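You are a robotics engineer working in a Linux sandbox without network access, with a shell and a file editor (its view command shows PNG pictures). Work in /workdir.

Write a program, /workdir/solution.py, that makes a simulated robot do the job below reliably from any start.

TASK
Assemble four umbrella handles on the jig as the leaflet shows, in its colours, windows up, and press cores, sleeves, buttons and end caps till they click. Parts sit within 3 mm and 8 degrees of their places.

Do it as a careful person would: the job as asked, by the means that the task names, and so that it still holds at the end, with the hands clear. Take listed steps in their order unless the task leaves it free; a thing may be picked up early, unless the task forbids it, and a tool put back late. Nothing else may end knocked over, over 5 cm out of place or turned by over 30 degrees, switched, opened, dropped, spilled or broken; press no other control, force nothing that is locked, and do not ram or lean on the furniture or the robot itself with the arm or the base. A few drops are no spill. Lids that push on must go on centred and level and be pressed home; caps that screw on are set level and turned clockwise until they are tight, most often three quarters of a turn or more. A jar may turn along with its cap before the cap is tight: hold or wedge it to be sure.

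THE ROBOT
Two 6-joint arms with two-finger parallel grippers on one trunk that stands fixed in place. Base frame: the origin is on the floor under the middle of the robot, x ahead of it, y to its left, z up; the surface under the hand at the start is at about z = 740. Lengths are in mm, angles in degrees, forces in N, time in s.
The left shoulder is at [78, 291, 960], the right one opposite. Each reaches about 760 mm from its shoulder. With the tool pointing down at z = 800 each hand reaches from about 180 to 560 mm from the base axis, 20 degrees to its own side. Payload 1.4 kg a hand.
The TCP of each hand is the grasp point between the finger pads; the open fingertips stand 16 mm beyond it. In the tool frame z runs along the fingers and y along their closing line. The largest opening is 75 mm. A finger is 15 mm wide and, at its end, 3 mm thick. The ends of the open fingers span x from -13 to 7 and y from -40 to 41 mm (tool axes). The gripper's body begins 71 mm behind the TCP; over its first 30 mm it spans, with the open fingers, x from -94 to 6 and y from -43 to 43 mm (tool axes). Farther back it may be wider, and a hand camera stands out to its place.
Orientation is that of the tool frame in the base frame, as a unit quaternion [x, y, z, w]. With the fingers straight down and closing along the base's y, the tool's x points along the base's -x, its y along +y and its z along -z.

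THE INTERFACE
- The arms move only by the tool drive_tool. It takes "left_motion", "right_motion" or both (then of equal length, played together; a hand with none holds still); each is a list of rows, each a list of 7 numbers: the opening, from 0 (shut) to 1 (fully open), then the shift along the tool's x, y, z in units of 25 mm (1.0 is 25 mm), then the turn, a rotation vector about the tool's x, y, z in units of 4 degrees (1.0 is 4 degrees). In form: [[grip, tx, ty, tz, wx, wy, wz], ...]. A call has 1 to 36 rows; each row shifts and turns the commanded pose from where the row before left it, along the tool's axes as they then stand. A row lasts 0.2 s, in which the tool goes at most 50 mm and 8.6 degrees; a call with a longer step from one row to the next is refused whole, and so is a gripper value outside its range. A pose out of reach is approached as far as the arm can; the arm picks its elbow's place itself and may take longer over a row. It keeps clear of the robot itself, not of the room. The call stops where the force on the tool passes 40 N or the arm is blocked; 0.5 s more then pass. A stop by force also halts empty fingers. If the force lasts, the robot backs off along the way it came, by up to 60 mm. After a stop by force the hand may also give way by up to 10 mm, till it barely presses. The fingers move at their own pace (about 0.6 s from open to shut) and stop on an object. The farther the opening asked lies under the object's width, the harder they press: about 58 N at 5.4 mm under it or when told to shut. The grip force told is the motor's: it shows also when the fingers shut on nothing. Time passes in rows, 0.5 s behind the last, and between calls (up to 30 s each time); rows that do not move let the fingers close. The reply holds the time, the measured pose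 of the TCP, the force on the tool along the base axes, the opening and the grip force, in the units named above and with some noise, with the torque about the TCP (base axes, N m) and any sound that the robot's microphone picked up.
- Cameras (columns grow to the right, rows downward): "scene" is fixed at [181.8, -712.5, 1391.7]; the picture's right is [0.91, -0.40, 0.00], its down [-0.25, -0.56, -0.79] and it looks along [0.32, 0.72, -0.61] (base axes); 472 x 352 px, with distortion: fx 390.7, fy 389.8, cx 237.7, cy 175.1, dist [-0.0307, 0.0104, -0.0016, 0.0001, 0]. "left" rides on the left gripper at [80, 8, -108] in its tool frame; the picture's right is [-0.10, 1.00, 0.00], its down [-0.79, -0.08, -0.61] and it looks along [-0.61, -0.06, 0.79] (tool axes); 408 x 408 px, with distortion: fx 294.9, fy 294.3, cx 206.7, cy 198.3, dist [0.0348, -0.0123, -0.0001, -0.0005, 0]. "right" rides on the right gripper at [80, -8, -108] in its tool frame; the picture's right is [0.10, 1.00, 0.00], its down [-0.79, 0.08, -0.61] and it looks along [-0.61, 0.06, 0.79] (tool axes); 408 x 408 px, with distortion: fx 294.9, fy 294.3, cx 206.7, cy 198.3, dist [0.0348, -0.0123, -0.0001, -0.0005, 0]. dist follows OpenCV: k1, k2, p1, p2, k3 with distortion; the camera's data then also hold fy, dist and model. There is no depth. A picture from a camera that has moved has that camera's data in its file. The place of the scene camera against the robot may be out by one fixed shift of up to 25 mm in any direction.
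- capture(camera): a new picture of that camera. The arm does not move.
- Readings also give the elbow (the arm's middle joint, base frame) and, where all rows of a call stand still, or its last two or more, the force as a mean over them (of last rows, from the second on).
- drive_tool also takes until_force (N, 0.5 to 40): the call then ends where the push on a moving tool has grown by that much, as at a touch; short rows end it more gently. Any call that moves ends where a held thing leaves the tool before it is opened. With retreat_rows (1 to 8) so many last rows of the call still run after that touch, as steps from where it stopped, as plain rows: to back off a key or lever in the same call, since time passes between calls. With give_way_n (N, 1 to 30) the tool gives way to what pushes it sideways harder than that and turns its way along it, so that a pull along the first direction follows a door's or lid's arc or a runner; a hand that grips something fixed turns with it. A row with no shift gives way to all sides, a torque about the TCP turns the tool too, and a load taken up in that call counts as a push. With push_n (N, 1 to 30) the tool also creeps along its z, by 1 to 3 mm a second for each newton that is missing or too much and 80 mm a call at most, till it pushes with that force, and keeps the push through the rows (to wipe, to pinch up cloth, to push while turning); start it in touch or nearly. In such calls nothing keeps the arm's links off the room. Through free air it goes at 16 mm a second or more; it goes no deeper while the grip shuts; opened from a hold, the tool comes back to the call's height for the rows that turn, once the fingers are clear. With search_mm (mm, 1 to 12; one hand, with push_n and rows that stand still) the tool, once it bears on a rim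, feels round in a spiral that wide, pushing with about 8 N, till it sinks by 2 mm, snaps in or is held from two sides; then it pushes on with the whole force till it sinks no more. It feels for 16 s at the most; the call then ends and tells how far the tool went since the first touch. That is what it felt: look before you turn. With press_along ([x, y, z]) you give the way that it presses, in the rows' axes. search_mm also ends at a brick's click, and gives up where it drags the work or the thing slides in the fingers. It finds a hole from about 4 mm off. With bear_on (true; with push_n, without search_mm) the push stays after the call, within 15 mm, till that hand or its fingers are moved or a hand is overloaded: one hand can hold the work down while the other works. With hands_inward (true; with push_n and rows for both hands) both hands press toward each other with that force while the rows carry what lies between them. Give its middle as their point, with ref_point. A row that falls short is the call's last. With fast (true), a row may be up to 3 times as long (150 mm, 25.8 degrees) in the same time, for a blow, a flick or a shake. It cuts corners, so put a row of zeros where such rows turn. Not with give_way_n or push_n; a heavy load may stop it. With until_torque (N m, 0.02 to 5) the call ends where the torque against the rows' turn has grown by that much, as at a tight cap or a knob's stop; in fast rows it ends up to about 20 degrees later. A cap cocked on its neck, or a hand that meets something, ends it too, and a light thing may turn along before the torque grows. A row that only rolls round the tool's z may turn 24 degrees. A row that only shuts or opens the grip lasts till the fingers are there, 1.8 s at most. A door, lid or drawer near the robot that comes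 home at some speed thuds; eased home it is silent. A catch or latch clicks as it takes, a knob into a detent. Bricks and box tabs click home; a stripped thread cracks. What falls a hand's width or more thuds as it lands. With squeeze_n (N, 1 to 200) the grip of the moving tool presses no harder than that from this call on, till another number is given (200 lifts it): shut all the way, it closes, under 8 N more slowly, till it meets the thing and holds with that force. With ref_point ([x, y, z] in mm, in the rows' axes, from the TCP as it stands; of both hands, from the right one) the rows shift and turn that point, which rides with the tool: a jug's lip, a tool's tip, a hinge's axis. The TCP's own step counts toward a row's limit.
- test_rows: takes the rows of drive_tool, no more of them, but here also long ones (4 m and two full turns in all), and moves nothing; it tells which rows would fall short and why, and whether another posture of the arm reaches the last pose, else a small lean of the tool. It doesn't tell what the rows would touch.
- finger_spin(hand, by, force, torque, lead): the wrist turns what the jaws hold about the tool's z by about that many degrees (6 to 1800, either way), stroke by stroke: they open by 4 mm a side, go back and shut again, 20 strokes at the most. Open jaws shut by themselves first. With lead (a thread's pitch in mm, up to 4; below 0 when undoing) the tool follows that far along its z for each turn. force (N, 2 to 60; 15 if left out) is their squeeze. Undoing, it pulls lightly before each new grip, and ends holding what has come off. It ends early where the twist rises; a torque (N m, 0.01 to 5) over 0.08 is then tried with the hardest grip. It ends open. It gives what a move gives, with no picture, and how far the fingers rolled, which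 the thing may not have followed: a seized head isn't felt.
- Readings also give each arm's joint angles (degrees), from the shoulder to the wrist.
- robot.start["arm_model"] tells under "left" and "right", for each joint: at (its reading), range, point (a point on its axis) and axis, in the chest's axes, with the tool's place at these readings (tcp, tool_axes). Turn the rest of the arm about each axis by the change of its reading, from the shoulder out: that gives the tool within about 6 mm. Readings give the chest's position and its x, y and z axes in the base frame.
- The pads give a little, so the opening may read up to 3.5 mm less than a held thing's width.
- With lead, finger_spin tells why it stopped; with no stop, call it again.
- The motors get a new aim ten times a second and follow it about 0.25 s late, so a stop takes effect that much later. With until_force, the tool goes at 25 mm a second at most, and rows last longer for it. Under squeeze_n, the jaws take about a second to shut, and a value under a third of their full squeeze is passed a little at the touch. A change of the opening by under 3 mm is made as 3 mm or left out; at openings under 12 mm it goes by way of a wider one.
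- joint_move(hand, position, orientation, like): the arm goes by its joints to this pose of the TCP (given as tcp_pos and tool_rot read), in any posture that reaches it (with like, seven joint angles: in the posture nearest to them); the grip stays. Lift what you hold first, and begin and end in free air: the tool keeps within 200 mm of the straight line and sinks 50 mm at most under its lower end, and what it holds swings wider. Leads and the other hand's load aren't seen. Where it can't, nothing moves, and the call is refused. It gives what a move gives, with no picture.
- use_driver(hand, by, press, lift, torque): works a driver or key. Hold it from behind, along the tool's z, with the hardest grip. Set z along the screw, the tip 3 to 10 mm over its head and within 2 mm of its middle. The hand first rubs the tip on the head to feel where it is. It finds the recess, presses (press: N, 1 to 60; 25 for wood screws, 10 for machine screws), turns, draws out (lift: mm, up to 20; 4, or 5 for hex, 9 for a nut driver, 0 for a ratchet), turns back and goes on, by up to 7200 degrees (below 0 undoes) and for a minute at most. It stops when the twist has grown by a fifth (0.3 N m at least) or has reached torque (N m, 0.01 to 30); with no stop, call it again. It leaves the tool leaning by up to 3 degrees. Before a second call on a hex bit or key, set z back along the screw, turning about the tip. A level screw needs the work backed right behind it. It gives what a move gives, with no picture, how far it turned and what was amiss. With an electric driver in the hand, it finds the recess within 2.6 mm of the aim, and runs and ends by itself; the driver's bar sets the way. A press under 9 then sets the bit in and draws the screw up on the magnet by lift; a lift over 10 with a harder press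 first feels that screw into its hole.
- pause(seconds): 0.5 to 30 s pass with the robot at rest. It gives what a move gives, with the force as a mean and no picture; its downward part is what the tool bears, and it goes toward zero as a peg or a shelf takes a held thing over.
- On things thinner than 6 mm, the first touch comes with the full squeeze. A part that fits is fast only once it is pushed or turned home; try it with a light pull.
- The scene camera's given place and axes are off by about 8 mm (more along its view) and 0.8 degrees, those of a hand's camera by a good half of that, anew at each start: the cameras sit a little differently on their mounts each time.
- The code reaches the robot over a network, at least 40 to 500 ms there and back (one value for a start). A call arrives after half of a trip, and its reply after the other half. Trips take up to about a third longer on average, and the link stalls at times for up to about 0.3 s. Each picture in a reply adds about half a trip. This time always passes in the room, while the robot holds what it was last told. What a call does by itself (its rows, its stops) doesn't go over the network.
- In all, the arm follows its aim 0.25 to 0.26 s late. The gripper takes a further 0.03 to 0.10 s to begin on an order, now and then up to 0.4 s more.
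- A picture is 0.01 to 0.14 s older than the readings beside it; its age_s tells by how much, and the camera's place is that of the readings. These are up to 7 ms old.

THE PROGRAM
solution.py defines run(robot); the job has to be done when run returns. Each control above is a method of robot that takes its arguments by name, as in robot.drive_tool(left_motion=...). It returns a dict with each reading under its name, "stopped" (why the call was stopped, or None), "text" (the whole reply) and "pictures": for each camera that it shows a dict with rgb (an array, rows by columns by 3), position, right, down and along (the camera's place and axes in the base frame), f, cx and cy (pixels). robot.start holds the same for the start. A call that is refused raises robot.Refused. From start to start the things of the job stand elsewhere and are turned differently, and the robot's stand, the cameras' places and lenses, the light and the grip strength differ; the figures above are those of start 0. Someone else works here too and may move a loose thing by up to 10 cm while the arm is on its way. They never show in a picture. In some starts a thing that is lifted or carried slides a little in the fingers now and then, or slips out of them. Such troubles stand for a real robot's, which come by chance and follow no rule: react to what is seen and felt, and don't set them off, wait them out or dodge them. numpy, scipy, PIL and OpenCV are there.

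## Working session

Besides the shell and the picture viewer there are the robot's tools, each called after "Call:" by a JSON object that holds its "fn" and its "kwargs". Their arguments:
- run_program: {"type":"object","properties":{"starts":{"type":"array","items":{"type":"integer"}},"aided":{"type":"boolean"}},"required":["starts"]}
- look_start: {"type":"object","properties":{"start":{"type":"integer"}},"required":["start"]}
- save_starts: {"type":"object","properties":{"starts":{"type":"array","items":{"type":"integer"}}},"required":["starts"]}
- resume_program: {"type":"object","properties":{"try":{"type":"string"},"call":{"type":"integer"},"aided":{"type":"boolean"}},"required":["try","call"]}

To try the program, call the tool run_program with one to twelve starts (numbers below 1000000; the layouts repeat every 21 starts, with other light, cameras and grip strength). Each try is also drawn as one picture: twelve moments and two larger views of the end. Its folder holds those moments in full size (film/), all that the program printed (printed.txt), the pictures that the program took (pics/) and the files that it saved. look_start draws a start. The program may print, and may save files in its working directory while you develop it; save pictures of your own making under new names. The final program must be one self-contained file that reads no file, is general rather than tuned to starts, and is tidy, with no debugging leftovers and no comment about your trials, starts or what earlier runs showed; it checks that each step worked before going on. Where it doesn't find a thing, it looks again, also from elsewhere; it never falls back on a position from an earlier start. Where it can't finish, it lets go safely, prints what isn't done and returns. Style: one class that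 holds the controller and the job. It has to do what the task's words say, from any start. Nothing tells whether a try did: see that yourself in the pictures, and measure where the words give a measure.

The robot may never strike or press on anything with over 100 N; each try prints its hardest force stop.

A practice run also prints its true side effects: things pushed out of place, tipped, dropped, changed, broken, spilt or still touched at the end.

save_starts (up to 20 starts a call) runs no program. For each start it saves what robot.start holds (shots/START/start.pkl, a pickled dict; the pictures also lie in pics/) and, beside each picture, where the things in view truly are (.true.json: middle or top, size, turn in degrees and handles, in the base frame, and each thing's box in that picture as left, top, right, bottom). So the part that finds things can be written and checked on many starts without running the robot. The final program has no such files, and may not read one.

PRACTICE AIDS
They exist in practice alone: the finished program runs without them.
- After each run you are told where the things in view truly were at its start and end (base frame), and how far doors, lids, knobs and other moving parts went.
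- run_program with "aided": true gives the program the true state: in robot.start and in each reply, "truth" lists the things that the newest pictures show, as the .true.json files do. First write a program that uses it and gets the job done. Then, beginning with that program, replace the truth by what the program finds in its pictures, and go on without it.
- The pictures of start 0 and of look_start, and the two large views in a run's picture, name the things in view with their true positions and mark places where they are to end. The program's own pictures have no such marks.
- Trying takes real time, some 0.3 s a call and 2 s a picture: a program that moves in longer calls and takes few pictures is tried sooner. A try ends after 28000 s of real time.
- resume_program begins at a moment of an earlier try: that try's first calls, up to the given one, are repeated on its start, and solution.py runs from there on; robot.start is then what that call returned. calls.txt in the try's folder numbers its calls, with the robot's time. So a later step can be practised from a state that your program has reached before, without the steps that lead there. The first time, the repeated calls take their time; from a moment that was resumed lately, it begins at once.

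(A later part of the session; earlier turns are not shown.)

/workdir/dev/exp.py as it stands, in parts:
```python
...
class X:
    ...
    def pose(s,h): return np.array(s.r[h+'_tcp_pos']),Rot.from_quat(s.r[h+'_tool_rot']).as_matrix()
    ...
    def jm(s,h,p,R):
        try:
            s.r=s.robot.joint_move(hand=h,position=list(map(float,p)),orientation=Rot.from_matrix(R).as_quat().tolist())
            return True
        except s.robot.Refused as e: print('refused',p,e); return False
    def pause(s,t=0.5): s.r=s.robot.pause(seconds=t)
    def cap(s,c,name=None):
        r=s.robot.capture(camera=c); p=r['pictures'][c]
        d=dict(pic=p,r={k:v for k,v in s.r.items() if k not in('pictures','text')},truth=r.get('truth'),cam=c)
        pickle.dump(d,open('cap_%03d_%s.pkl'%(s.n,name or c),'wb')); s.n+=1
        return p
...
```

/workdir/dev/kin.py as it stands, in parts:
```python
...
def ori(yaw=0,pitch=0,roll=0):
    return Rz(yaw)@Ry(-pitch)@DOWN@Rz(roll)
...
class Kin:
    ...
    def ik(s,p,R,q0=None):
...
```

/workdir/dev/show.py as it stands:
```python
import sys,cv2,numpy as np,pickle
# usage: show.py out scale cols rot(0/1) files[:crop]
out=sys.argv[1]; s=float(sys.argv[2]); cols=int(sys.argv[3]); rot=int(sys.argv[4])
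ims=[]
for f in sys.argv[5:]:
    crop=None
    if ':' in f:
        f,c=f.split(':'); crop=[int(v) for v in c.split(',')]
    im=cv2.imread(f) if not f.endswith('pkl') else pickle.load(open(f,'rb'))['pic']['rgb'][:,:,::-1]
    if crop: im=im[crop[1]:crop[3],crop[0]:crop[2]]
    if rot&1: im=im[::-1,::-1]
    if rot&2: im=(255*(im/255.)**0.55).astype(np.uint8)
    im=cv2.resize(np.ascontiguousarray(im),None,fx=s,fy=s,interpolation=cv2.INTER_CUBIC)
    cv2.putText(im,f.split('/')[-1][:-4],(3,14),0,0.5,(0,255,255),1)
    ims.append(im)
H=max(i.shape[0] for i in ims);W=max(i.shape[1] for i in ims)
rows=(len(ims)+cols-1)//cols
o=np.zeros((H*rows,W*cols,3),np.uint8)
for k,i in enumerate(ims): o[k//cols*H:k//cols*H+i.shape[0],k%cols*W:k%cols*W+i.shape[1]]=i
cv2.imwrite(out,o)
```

View /workdir/tmp/a.png

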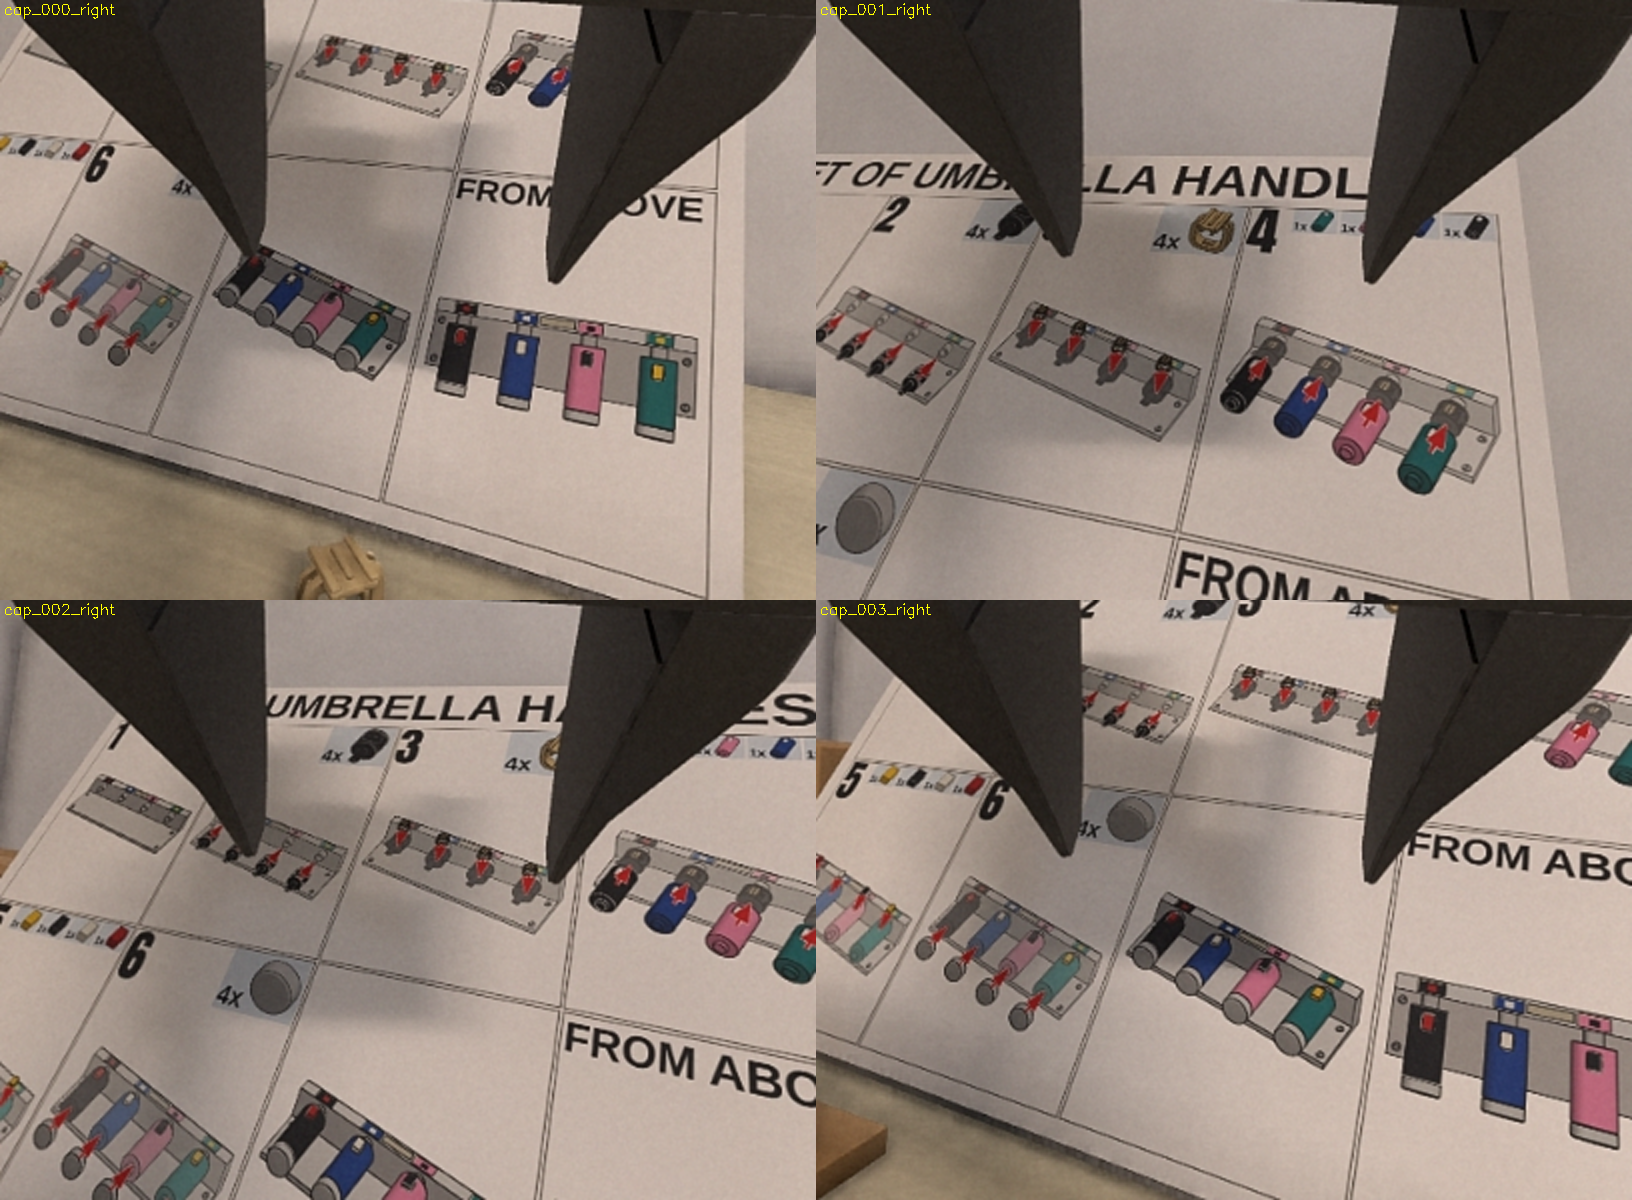

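View /workdir/tmp/b.png

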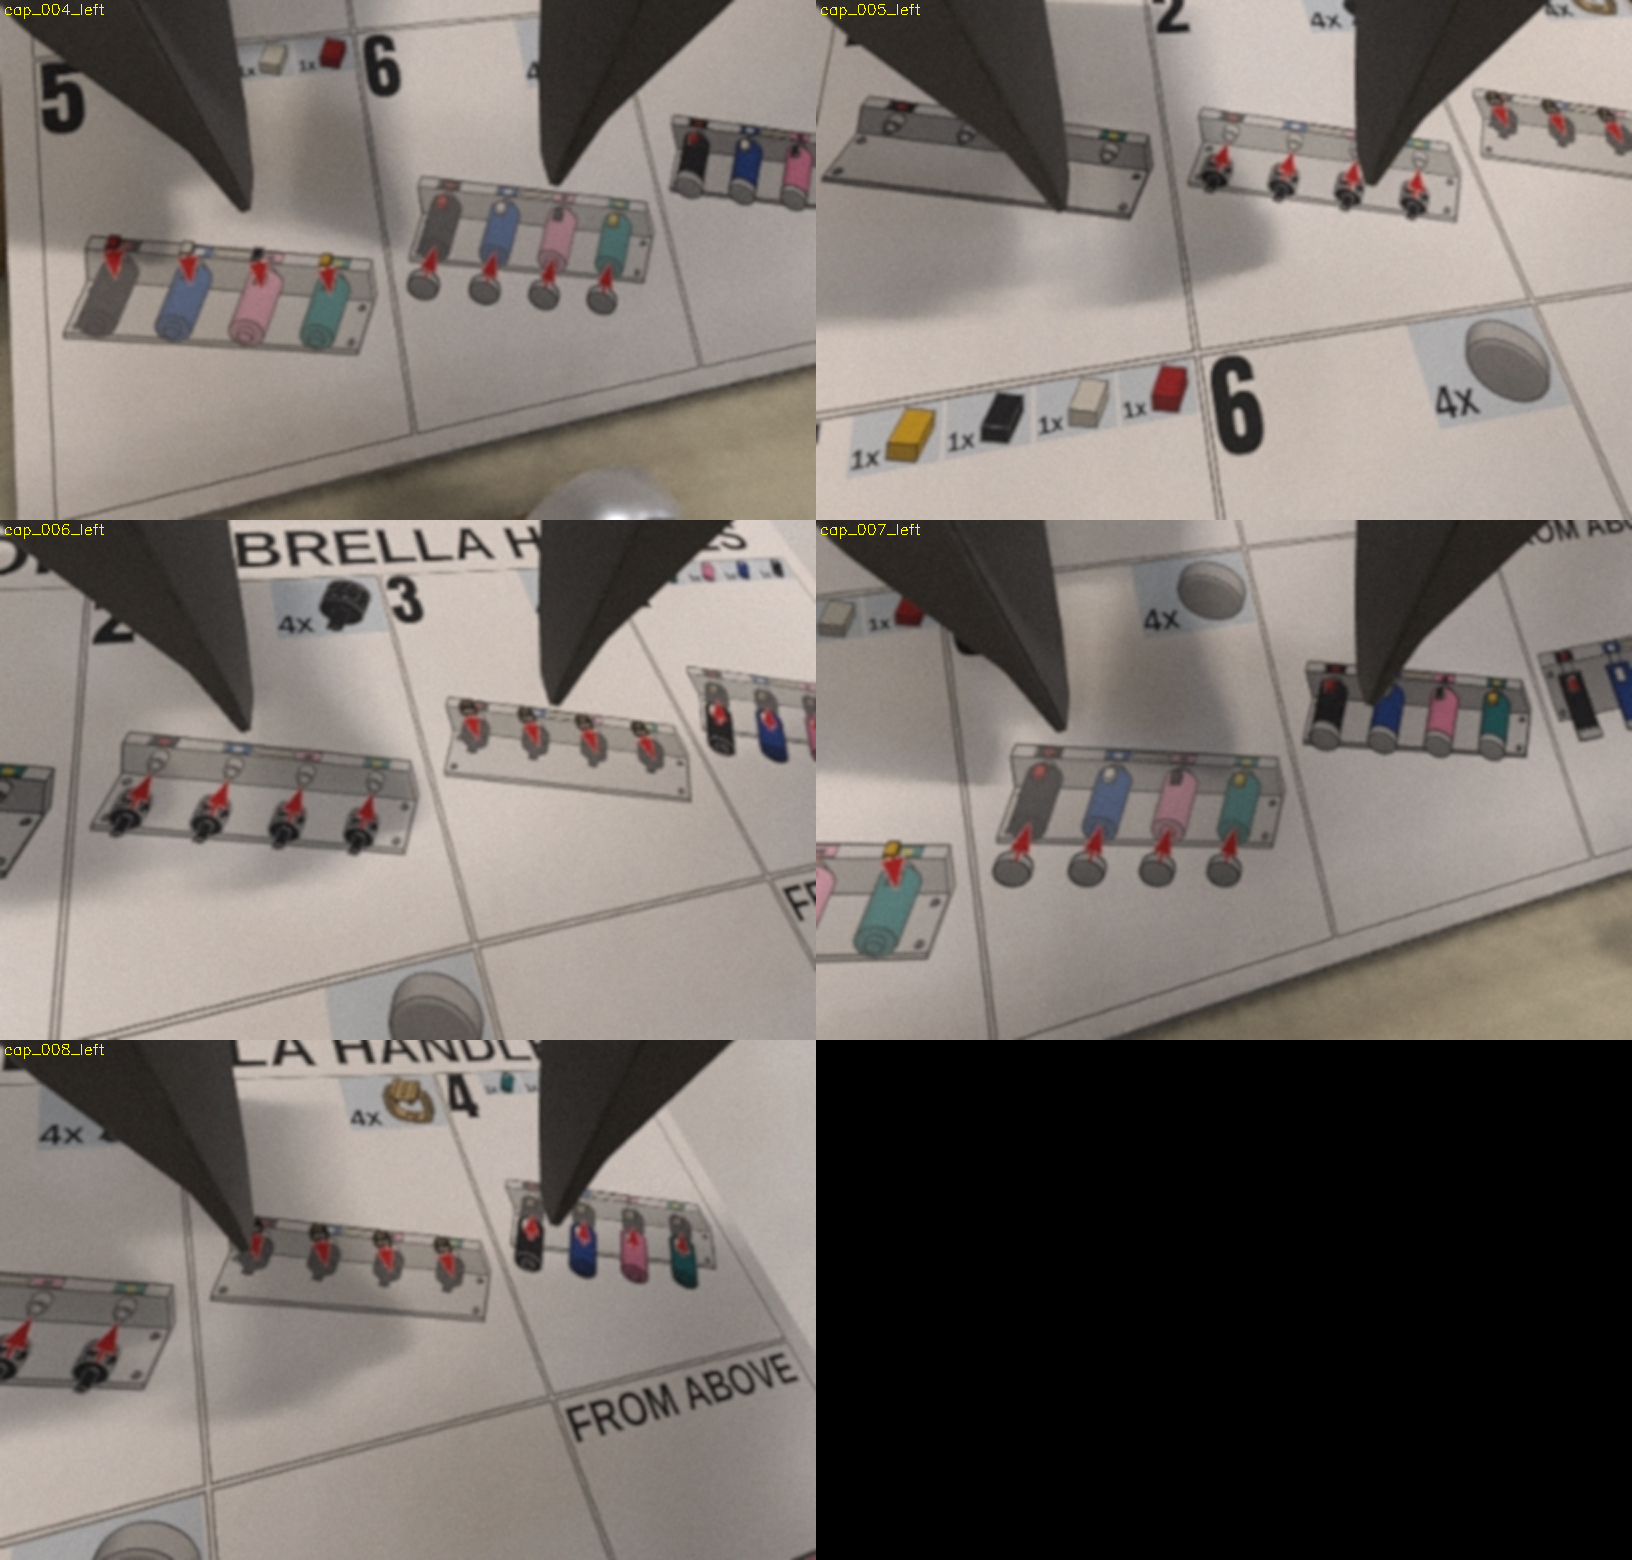

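```bash
cd /workdir; cat > tmp/t.py <<'E'
import json,collections,numpy as np
al=collections.defaultdict(list)
for s in range(20):
    th={}
    for c in ['scene','right','left']:
        for t in json.load(open(f'shots/{s}/pics/000_{c}.true.json'))['things']:
            th[(t['name'],tuple(t['centre']))]=t
    print(s,' '.join('%s(%d,%d,%d|t%d)'%(t['name'][:3] if 'button' in t['name'] else 'C',*t['centre'],t['tilt']) for k,t in sorted(th.items()) if 'button' in t['name'] or 'catch' in t['name']))
    for t in th.values(): al[t['name']].append(t['centre']+[(t['yaw']+360)%360,t['tilt']]+t['size'])
for k,v in al.items():
    v=np.array(v); print(k,len(v),v.min(0),v.max(0))
E
python3 tmp/t.py
cat > solution.py <<'E'
import sys; sys.path.insert(0,'/workdir/dev')
from exp import *
def view(x,h,l,yaw,pitch,d,back=25,name=None):
    R=ori(yaw,pitch); p=np.array(l,float)-R@np.array([back,0,d])
    q,e=x.k[h].ik(p,R)
    if e>1: print('unreachable',l,yaw,pitch,e); return
    cur=x.pose(h)[0]
    if cur[2]<850: x.jm(h,[cur[0],cur[1],850],x.pose(h)[1])
    x.jm(h,[p[0],p[1],max(p[2],850)],R)
    if x.jm(h,p,R): x.pause(); x.cap(h,name)
def run(robot):
    x=X(robot)
    x.jm('left',[330,420,980],ori(0,0))
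    for yaw,pitch in[(0,0),(45,0),(90,0),(-45,0),(-60,10),(20,30),(120,0),(0,-25)]:
        view(x,'right',[355,-44,766],yaw,pitch,22,20,'catch')
    for yaw,pitch in[(0,0),(90,0),(-80,0),(0,-30),(135,10),(0,25),(90,25)]:
        view(x,'right',[351,-144,784],yaw,pitch,24,20,'core')
    for yaw,pitch in[(0,0),(60,20),(0,-30)]:
        view(x,'right',[415,-322,749],yaw,pitch,40,25,'red')
    for yaw,pitch in[(0,0),(60,10)]:
        view(x,'right',[357,-4,749],yaw,pitch,30,25,'white')
    for yaw,pitch in[(0,20),(40,20)]:
        view(x,'right',[480,-200,760],yaw,pitch,40,25,'rack')
    for yaw,pitch in[(0,30),(40,25),(70,20)]:
        view(x,'right',[520,-25,785],yaw,pitch,40,25,'peg')
    x.jm('right',[330,-300,980],ori(0,0))
    for yaw,pitch in[(0,0),(-90,0),(90,0),(0,25),(-130,10),(0,-30)]:
        view(x,'left',[322,335,790],yaw,pitch,40,25,'sleeve')
    for yaw,pitch in[(0,20),(-60,10),(60,10),(30,20),(0,0)]:
        view(x,'left',[540,330,790],yaw,pitch,50,25,'cap')
    for yaw,pitch in[(0,30),(-40,25),(-70,20),(0,10)]:
        view(x,'left',[510,180,785],yaw,pitch,40,25,'peg')
E
```

```text
0 C(355,-44,753|t0) C(497,8,761|t0) C(616,19,753|t0) C(635,-330,753|t0) bla(412,-166,744|t0) red(415,-322,744|t180) whi(357,-4,744|t0) yel(431,58,744|t0)
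1 C(398,-38,753|t0) C(402,122,753|t0) C(533,-87,753|t0) C(588,-144,753|t0) red(581,18,744|t0) whi(296,-248,744|t0) yel(571,-297,744|t0)
2 C(276,-138,753|t0) C(322,145,753|t0) C(357,-399,753|t0) C(459,314,753|t0) bla(310,-46,744|t0) red(455,-147,748|t90) whi(425,-346,744|t0) yel(275,-289,744|t0)
3 C(287,-27,753|t0) C(378,-124,753|t0) C(382,-437,753|t0) C(486,-165,753|t0) bla(211,-330,744|t0) red(440,-94,752|t0) whi(525,-135,744|t0) yel(511,-423,744|t0)
4 C(381,100,753|t0) C(387,60,753|t0) C(417,-142,753|t0) C(548,-164,753|t0) bla(512,-63,752|t0) red(525,-363,746|t90) whi(288,-401,744|t0) yel(460,-263,754|t0)
5 C(278,-174,753|t0) C(283,-345,753|t0) C(381,54,753|t0) C(516,-522,753|t0) bla(256,-261,744|t0) red(477,-400,754|t0) whi(320,-132,744|t0) yel(566,-299,744|t0)
6 C(242,-58,753|t0) C(285,-432,753|t0) C(350,148,753|t0) C(614,-215,753|t0) bla(260,-10,744|t0) red(214,-207,744|t0) whi(225,-133,744|t0) yel(256,-351,744|t0)
7 C(293,19,753|t0) C(302,120,753|t0) C(357,32,753|t0) C(387,-348,753|t0) bla(313,201,744|t0) red(488,-181,762|t0) whi(321,-100,744|t0) yel(406,-320,744|t0)
8 C(479,-80,761|t0) C(563,-411,753|t0) C(583,-8,753|t0) red(528,-183,744|t0) whi(428,-149,744|t0)
9 C(271,140,753|t0) C(339,101,753|t0) C(480,-258,751|t90) C(601,-188,753|t0) bla(278,-412,744|t0) red(468,-412,744|t0) whi(354,-323,748|t90) yel(401,-402,744|t0)
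10 C(269,-12,753|t0) C(274,-112,753|t0) C(359,10,753|t0) bla(556,-207,744|t0) red(450,-393,744|t0) whi(409,-175,744|t0) yel(306,-226,744|t0)
11 C(323,-248,753|t0) C(331,-26,753|t0) C(379,-39,753|t0) C(445,-53,753|t0) bla(330,98,744|t0) red(573,-370,744|t0) whi(633,-338,744|t0) yel(485,-83,744|t180)
12 C(366,-456,753|t0) C(574,-435,753|t0) C(575,-197,753|t0) C(589,-323,753|t0) bla(487,-34,752|t0) red(299,-426,744|t0) whi(251,-173,744|t0) yel(261,-232,744|t0)
13 C(231,-44,753|t0) C(275,136,753|t0) C(376,-72,753|t0) C(451,58,761|t0) bla(516,-312,744|t0) red(293,-417,744|t0) whi(281,-91,744|t0) yel(446,140,752|t0)
14 C(274,-188,753|t0) C(395,-16,753|t0) C(501,-457,753|t0) C(587,-23,753|t0) bla(559,-261,744|t0) red(526,-234,746|t90) whi(279,-372,744|t0) yel(380,-94,744|t0)
15 C(275,-276,753|t0) C(347,-22,753|t0) C(567,-405,753|t0) C(598,-330,753|t0) bla(511,216,752|t0) red(537,-242,744|t0) whi(511,114,752|t0) yel(577,-121,744|t0)
16 C(256,-306,753|t0) C(351,38,753|t0) C(486,7,761|t0) C(653,-191,753|t0) bla(506,-428,744|t0) whi(422,2,744|t0) yel(542,-162,744|t0)
17 C(273,-9,753|t0) C(348,-53,753|t0) C(360,141,753|t0) C(693,-387,753|t0) bla(421,112,744|t0) red(484,-346,758|t50) whi(461,-464,744|t0) yel(572,-104,744|t0)
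18 C(345,62,753|t0) C(368,-427,753|t0) C(374,-1,753|t0) C(504,10,761|t0) bla(459,-317,754|t0) red(292,-285,744|t0) whi(572,-374,744|t0) yel(560,-65,744|t0)
19 C(397,122,753|t0) C(443,-175,751|t90) C(487,118,761|t0) C(629,-374,753|t0) bla(459,29,752|t0) red(316,18,744|t0) whi(378,-378,744|t0) yel(259,-56,744|t0)
beige catch 78 [ 231. -522.  751.    2.    0.   17.   23.   26.] [693. 314. 761. 337.  90.  17.  23.  26.]
sprung core 80 [ 260. -392.  767.  162.   90.   34.   34.   54.] [410. -94. 767. 187.  90.  34.  34.  54.]
black grip sleeve 20 [258. 247. 770. 164.  90.  40.  39.  84.] [365. 446. 770. 195.  90.  40.  39.  84.]
blue grip sleeve 20 [268. 371. 770. 164.  90.  40.  39.  84.] [371. 567. 770. 195.  90.  40.  39.  84.]
pink grip sleeve 20 [263. 309. 770. 164.  90.  40.  39.  84.] [367. 506. 770. 195.  90.  40.  39.  84.]
teal grip sleeve 20 [253. 185. 770. 164.  90.  40.  39.  84.] [367. 385. 770. 195.  90.  40.  39.  84.]
red button 19 [ 214. -426.  744.    1.    0.   17.   12.    8.] [581.  18. 762. 354. 180.  17.  12.   8.]
white button 20 [ 225. -464.  744.    4.    0.   17.   12.    8.] [633. 114. 752. 345.  90.  17.  12.   8.]
black button 18 [ 211. -428.  744.    3.    0.   17.   12.    8.] [559. 216. 754. 348.   0.  17.  12.   8.]
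yellow button 19 [ 256. -423.  744.   27.    0.   17.   12.    8.] [577. 140. 754. 349. 180.  17.  12.   8.]
end cap 6 [492. 244. 770. 184.  90.  40.  40.  13.] [568. 382. 770. 223.  90.  40.  40.  13.]
```

Call:
{"fn": "run_program", "kwargs": {"starts": [0], "aided": true}}

```text
start 0: the program ran to its end; ended at 144 s after 178 calls; force stops 0; side effects: none; picture: runs/006_start0/film.png
truly, at the start (base frame, mm): beige catch middle [616.0, 19.0, 753.0], turned 52.0 degrees; beige catch middle [355.0, -44.0, 753.0], turned -135.0 degrees; beige catch middle [635.0, -330.0, 753.0], turned -26.0 degrees; beige catch middle [497.0, 8.0, 761.0], turned 150.0 degrees; sprung core middle [351.0, -144.0, 767.0], turned 177.0 degrees; sprung core middle [348.0, -206.0, 767.0], turned 177.0 degrees; sprung core middle [345.0, -268.0, 767.0], turned 177.0 degrees; sprung core middle [341.0, -330.0, 767.0], turned 177.0 degrees; black grip sleeve middle [336.0, 396.0, 770.0], turned 167.0 degrees; blue grip sleeve middle [363.0, 517.0, 770.0], turned 167.0 degrees; pink grip sleeve middle [349.0, 456.0, 770.0], turned 167.0 degrees; teal grip sleeve middle [322.0, 335.0, 770.0], turned 167.0 degrees; red button middle [415.0, -322.0, 744.0], turned -58.0 degrees; white button middle [357.0, -4.0, 744.0], turned 171.0 degrees; black button middle [412.0, -166.0, 744.0], turned 124.0 degrees; yellow button middle [431.0, 58.0, 744.0], turned -56.0 degrees
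truly, at the end (base frame, mm): beige catch middle [616.0, 19.0, 753.0], turned 52.0 degrees; beige catch middle [355.0, -44.0, 753.0], turned -135.0 degrees; beige catch middle [635.0, -330.0, 753.0], turned -26.0 degrees; beige catch middle [497.0, 8.0, 761.0], turned 150.0 degrees; sprung core middle [351.0, -144.0, 767.0], turned -3.0 degrees; sprung core middle [343.0, -208.0, 767.0], turned 95.0 degrees; sprung core middle [345.0, -268.0, 767.0], turned -3.0 degrees; sprung core middle [341.0, -330.0, 767.0], turned -3.0 degrees; black grip sleeve middle [336.0, 396.0, 770.0], turned 167.0 degrees; blue grip sleeve middle [363.0, 517.0, 770.0], turned 167.0 degrees; pink grip sleeve middle [349.0, 456.0, 770.0], turned 167.0 degrees; teal grip sleeve middle [322.0, 335.0, 770.0], turned 167.0 degrees; red button middle [415.0, -322.0, 744.0], turned -58.0 degrees; white button middle [273.0, 2.0, 744.0], turned 168.0 degrees; black button middle [412.0, -166.0, 744.0], turned 124.0 degrees; end cap middle [591.0, 263.0, 770.0], turned -142.0 degrees
unreachable [355, -44, 766] 0 -25 19.656200701080397
refused [np.float64(380.3205080756888), np.float64(-144.0), 850] it found no way there; nothing moved
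refused [np.float64(382.8), np.float64(-147.4), 850] it found no way there; nothing moved
unreachable [415, -322, 749] 0 -30 77.59927083052798
unreachable [322, 335, 790] -130 10 52.20202874535935
unreachable [540, 330, 790] 0 0 20.924903400408443
```

```bash
cd /workdir; ls runs/006_start0/*.pkl | tr '\n' ' '; python3 dev/show.py tmp/a.png 2.5 3 1 $(for f in runs/006_start0/cap_*catch*; do echo $f:100,20,320,240; done); python3 dev/show.py tmp/b.png 2.5 3 3 $(for f in runs/006_start0/cap_*core*; do echo $f:100,20,320,240; done)
```

```text
runs/006_start0/cap_000_catch.pkl runs/006_start0/cap_001_catch.pkl runs/006_start0/cap_002_catch.pkl runs/006_start0/cap_003_catch.pkl runs/006_start0/cap_004_catch.pkl runs/006_start0/cap_005_catch.pkl runs/006_start0/cap_006_catch.pkl runs/006_start0/cap_007_core.pkl runs/006_start0/cap_008_core.pkl runs/006_start0/cap_009_core.pkl runs/006_start0/cap_010_core.pkl runs/006_start0/cap_011_core.pkl runs/006_start0/cap_012_core.pkl runs/006_start0/cap_013_core.pkl runs/006_start0/cap_014_red.pkl runs/006_start0/cap_015_red.pkl runs/006_start0/cap_016_white.pkl runs/006_start0/cap_017_white.pkl runs/006_start0/cap_018_rack.pkl runs/006_start0/cap_019_rack.pkl runs/006_start0/cap_020_peg.pkl runs/006_start0/cap_021_peg.pkl runs/006_start0/cap_022_peg.pkl runs/006_start0/cap_023_sleeve.pkl runs/006_start0/cap_024_sleeve.pkl runs/006_start0/cap_025_sleeve.pkl runs/006_start0/cap_026_sleeve.pkl runs/006_start0/cap_027_sleeve.pkl runs/006_start0/cap_028_cap.pkl runs/006_start0/cap_029_cap.pkl runs/006_start0/cap_030_cap.pkl runs/006_start0/cap_031_cap.pkl runs/006_start0/cap_032_peg.pkl runs/006_start0/cap_033_peg.pkl runs/006_start0/cap_034_peg.pkl runs/006_start0/cap_035_peg.pkl 
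```

View /workdir/tmp/a.png

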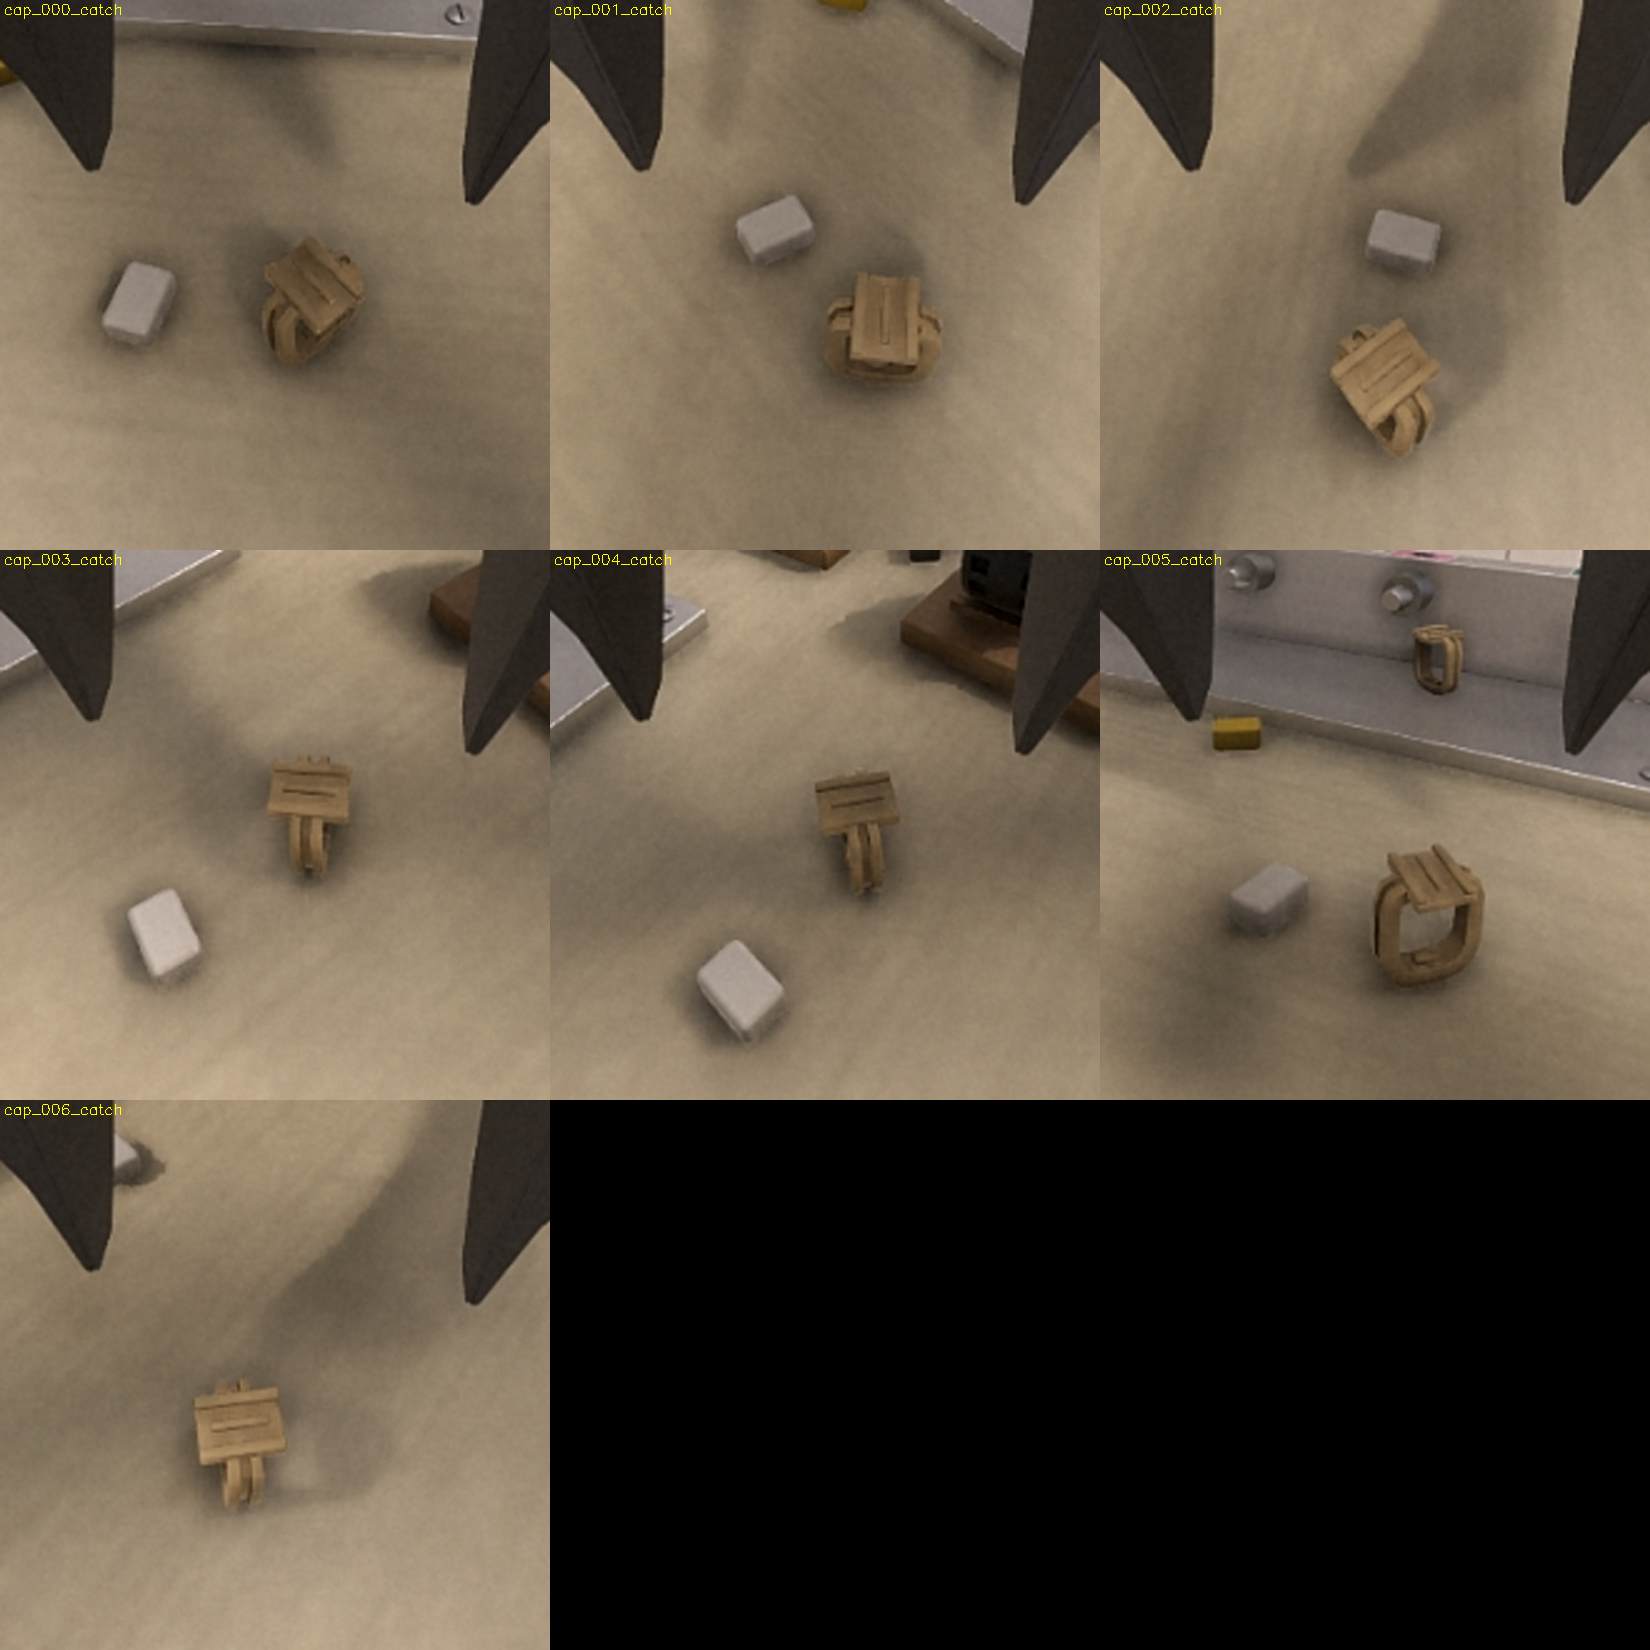

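View /workdir/tmp/b.png

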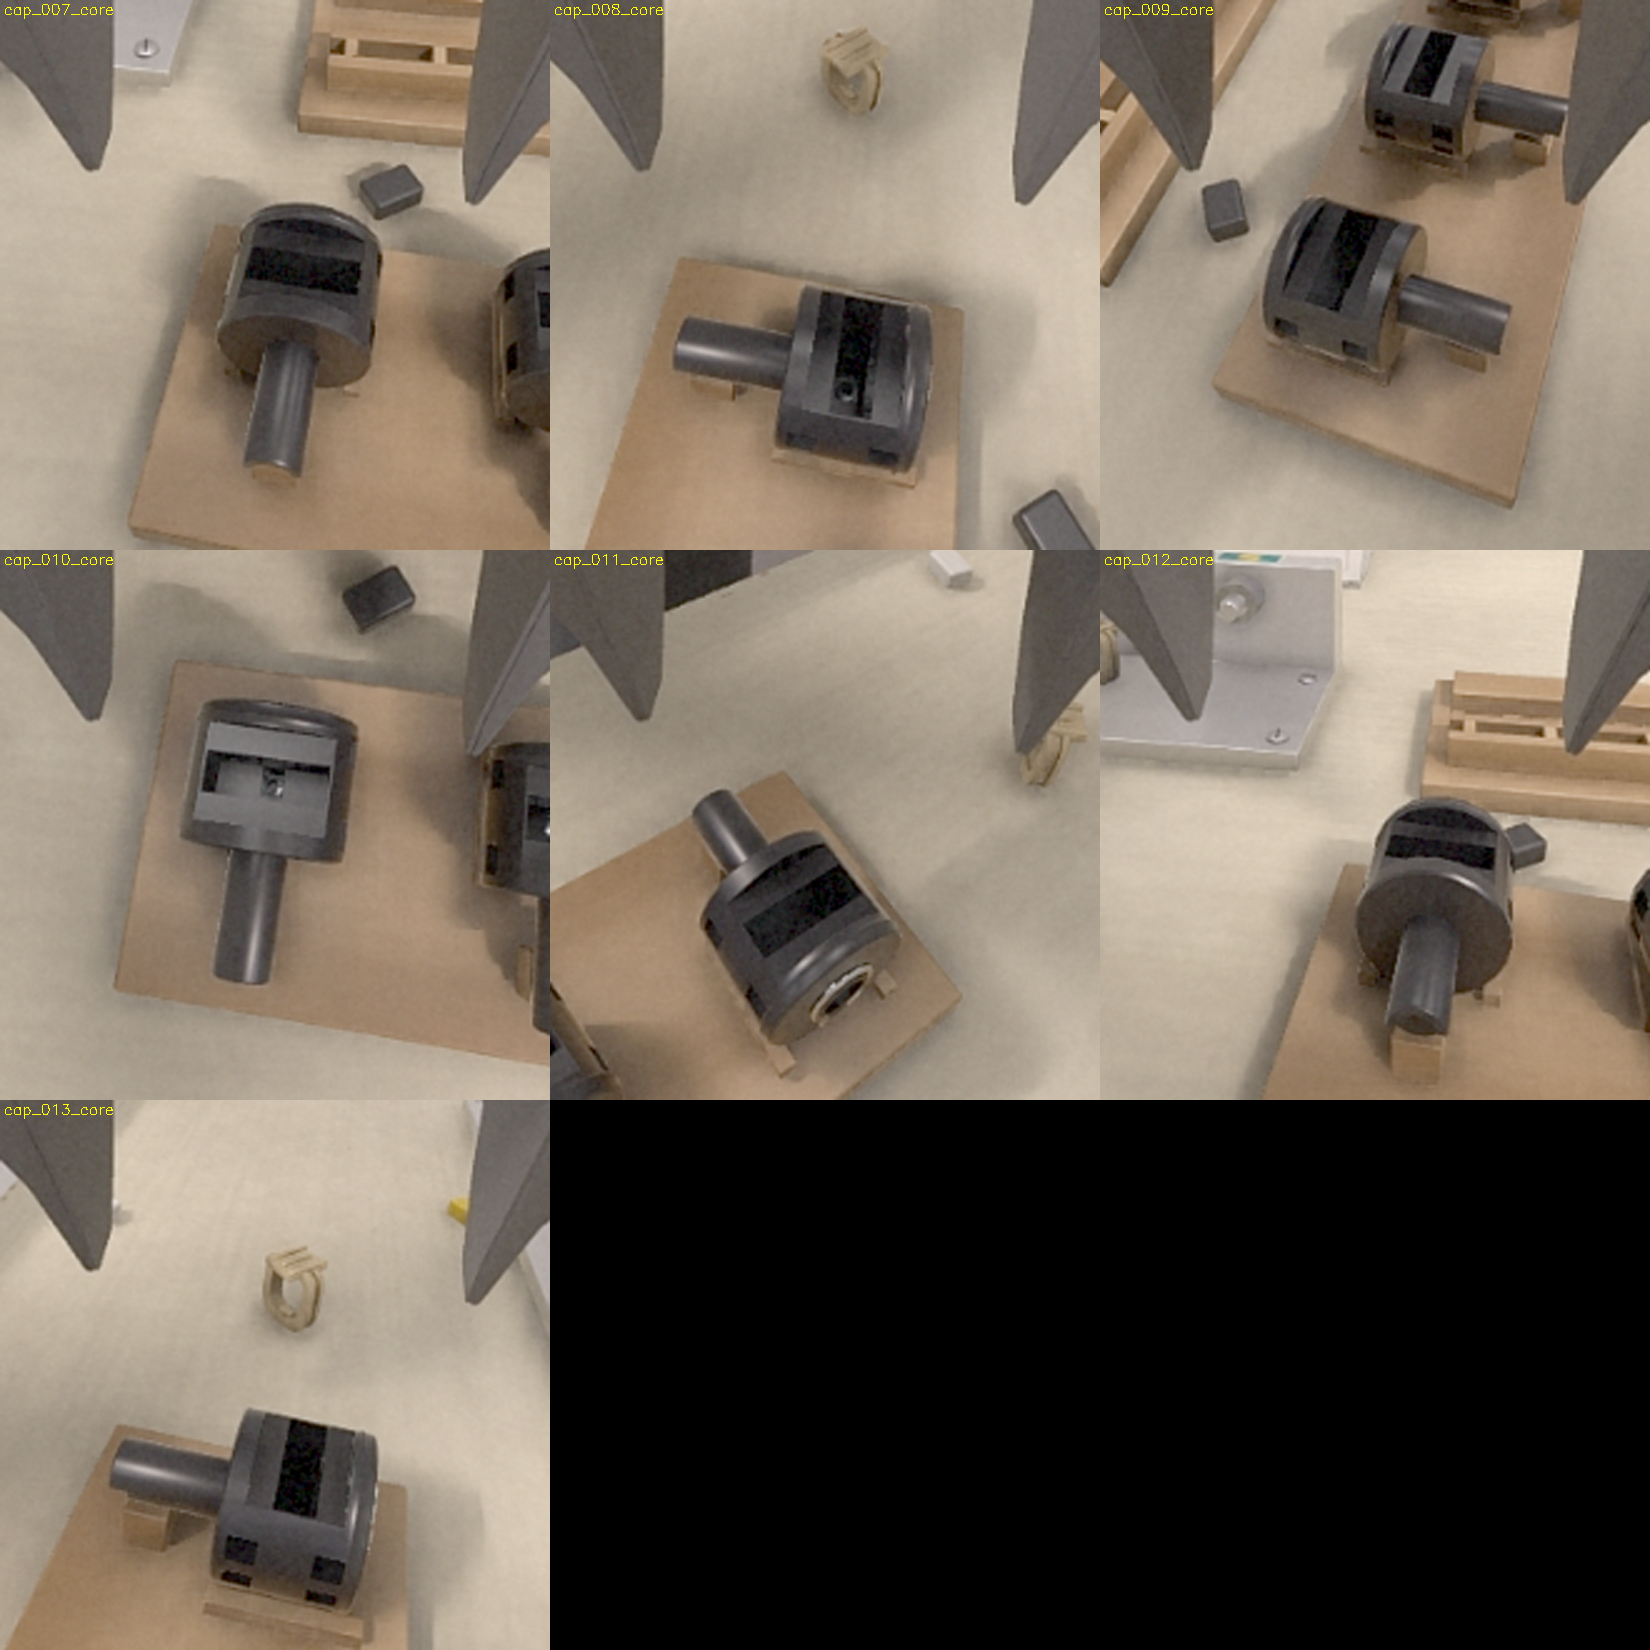

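```bash
cd /workdir; python3 dev/show.py tmp/a.png 2 3 1 $(for f in runs/006_start0/cap_01[4-9]* runs/006_start0/cap_02[0-2]*; do echo $f:70,0,340,240; done); python3 dev/show.py tmp/b.png 1.7 3 1 $(for f in runs/006_start0/cap_02[3-9]* runs/006_start0/cap_03[0-4]*; do echo $f:50,0,360,240; done)
```

```text
(no output)
```

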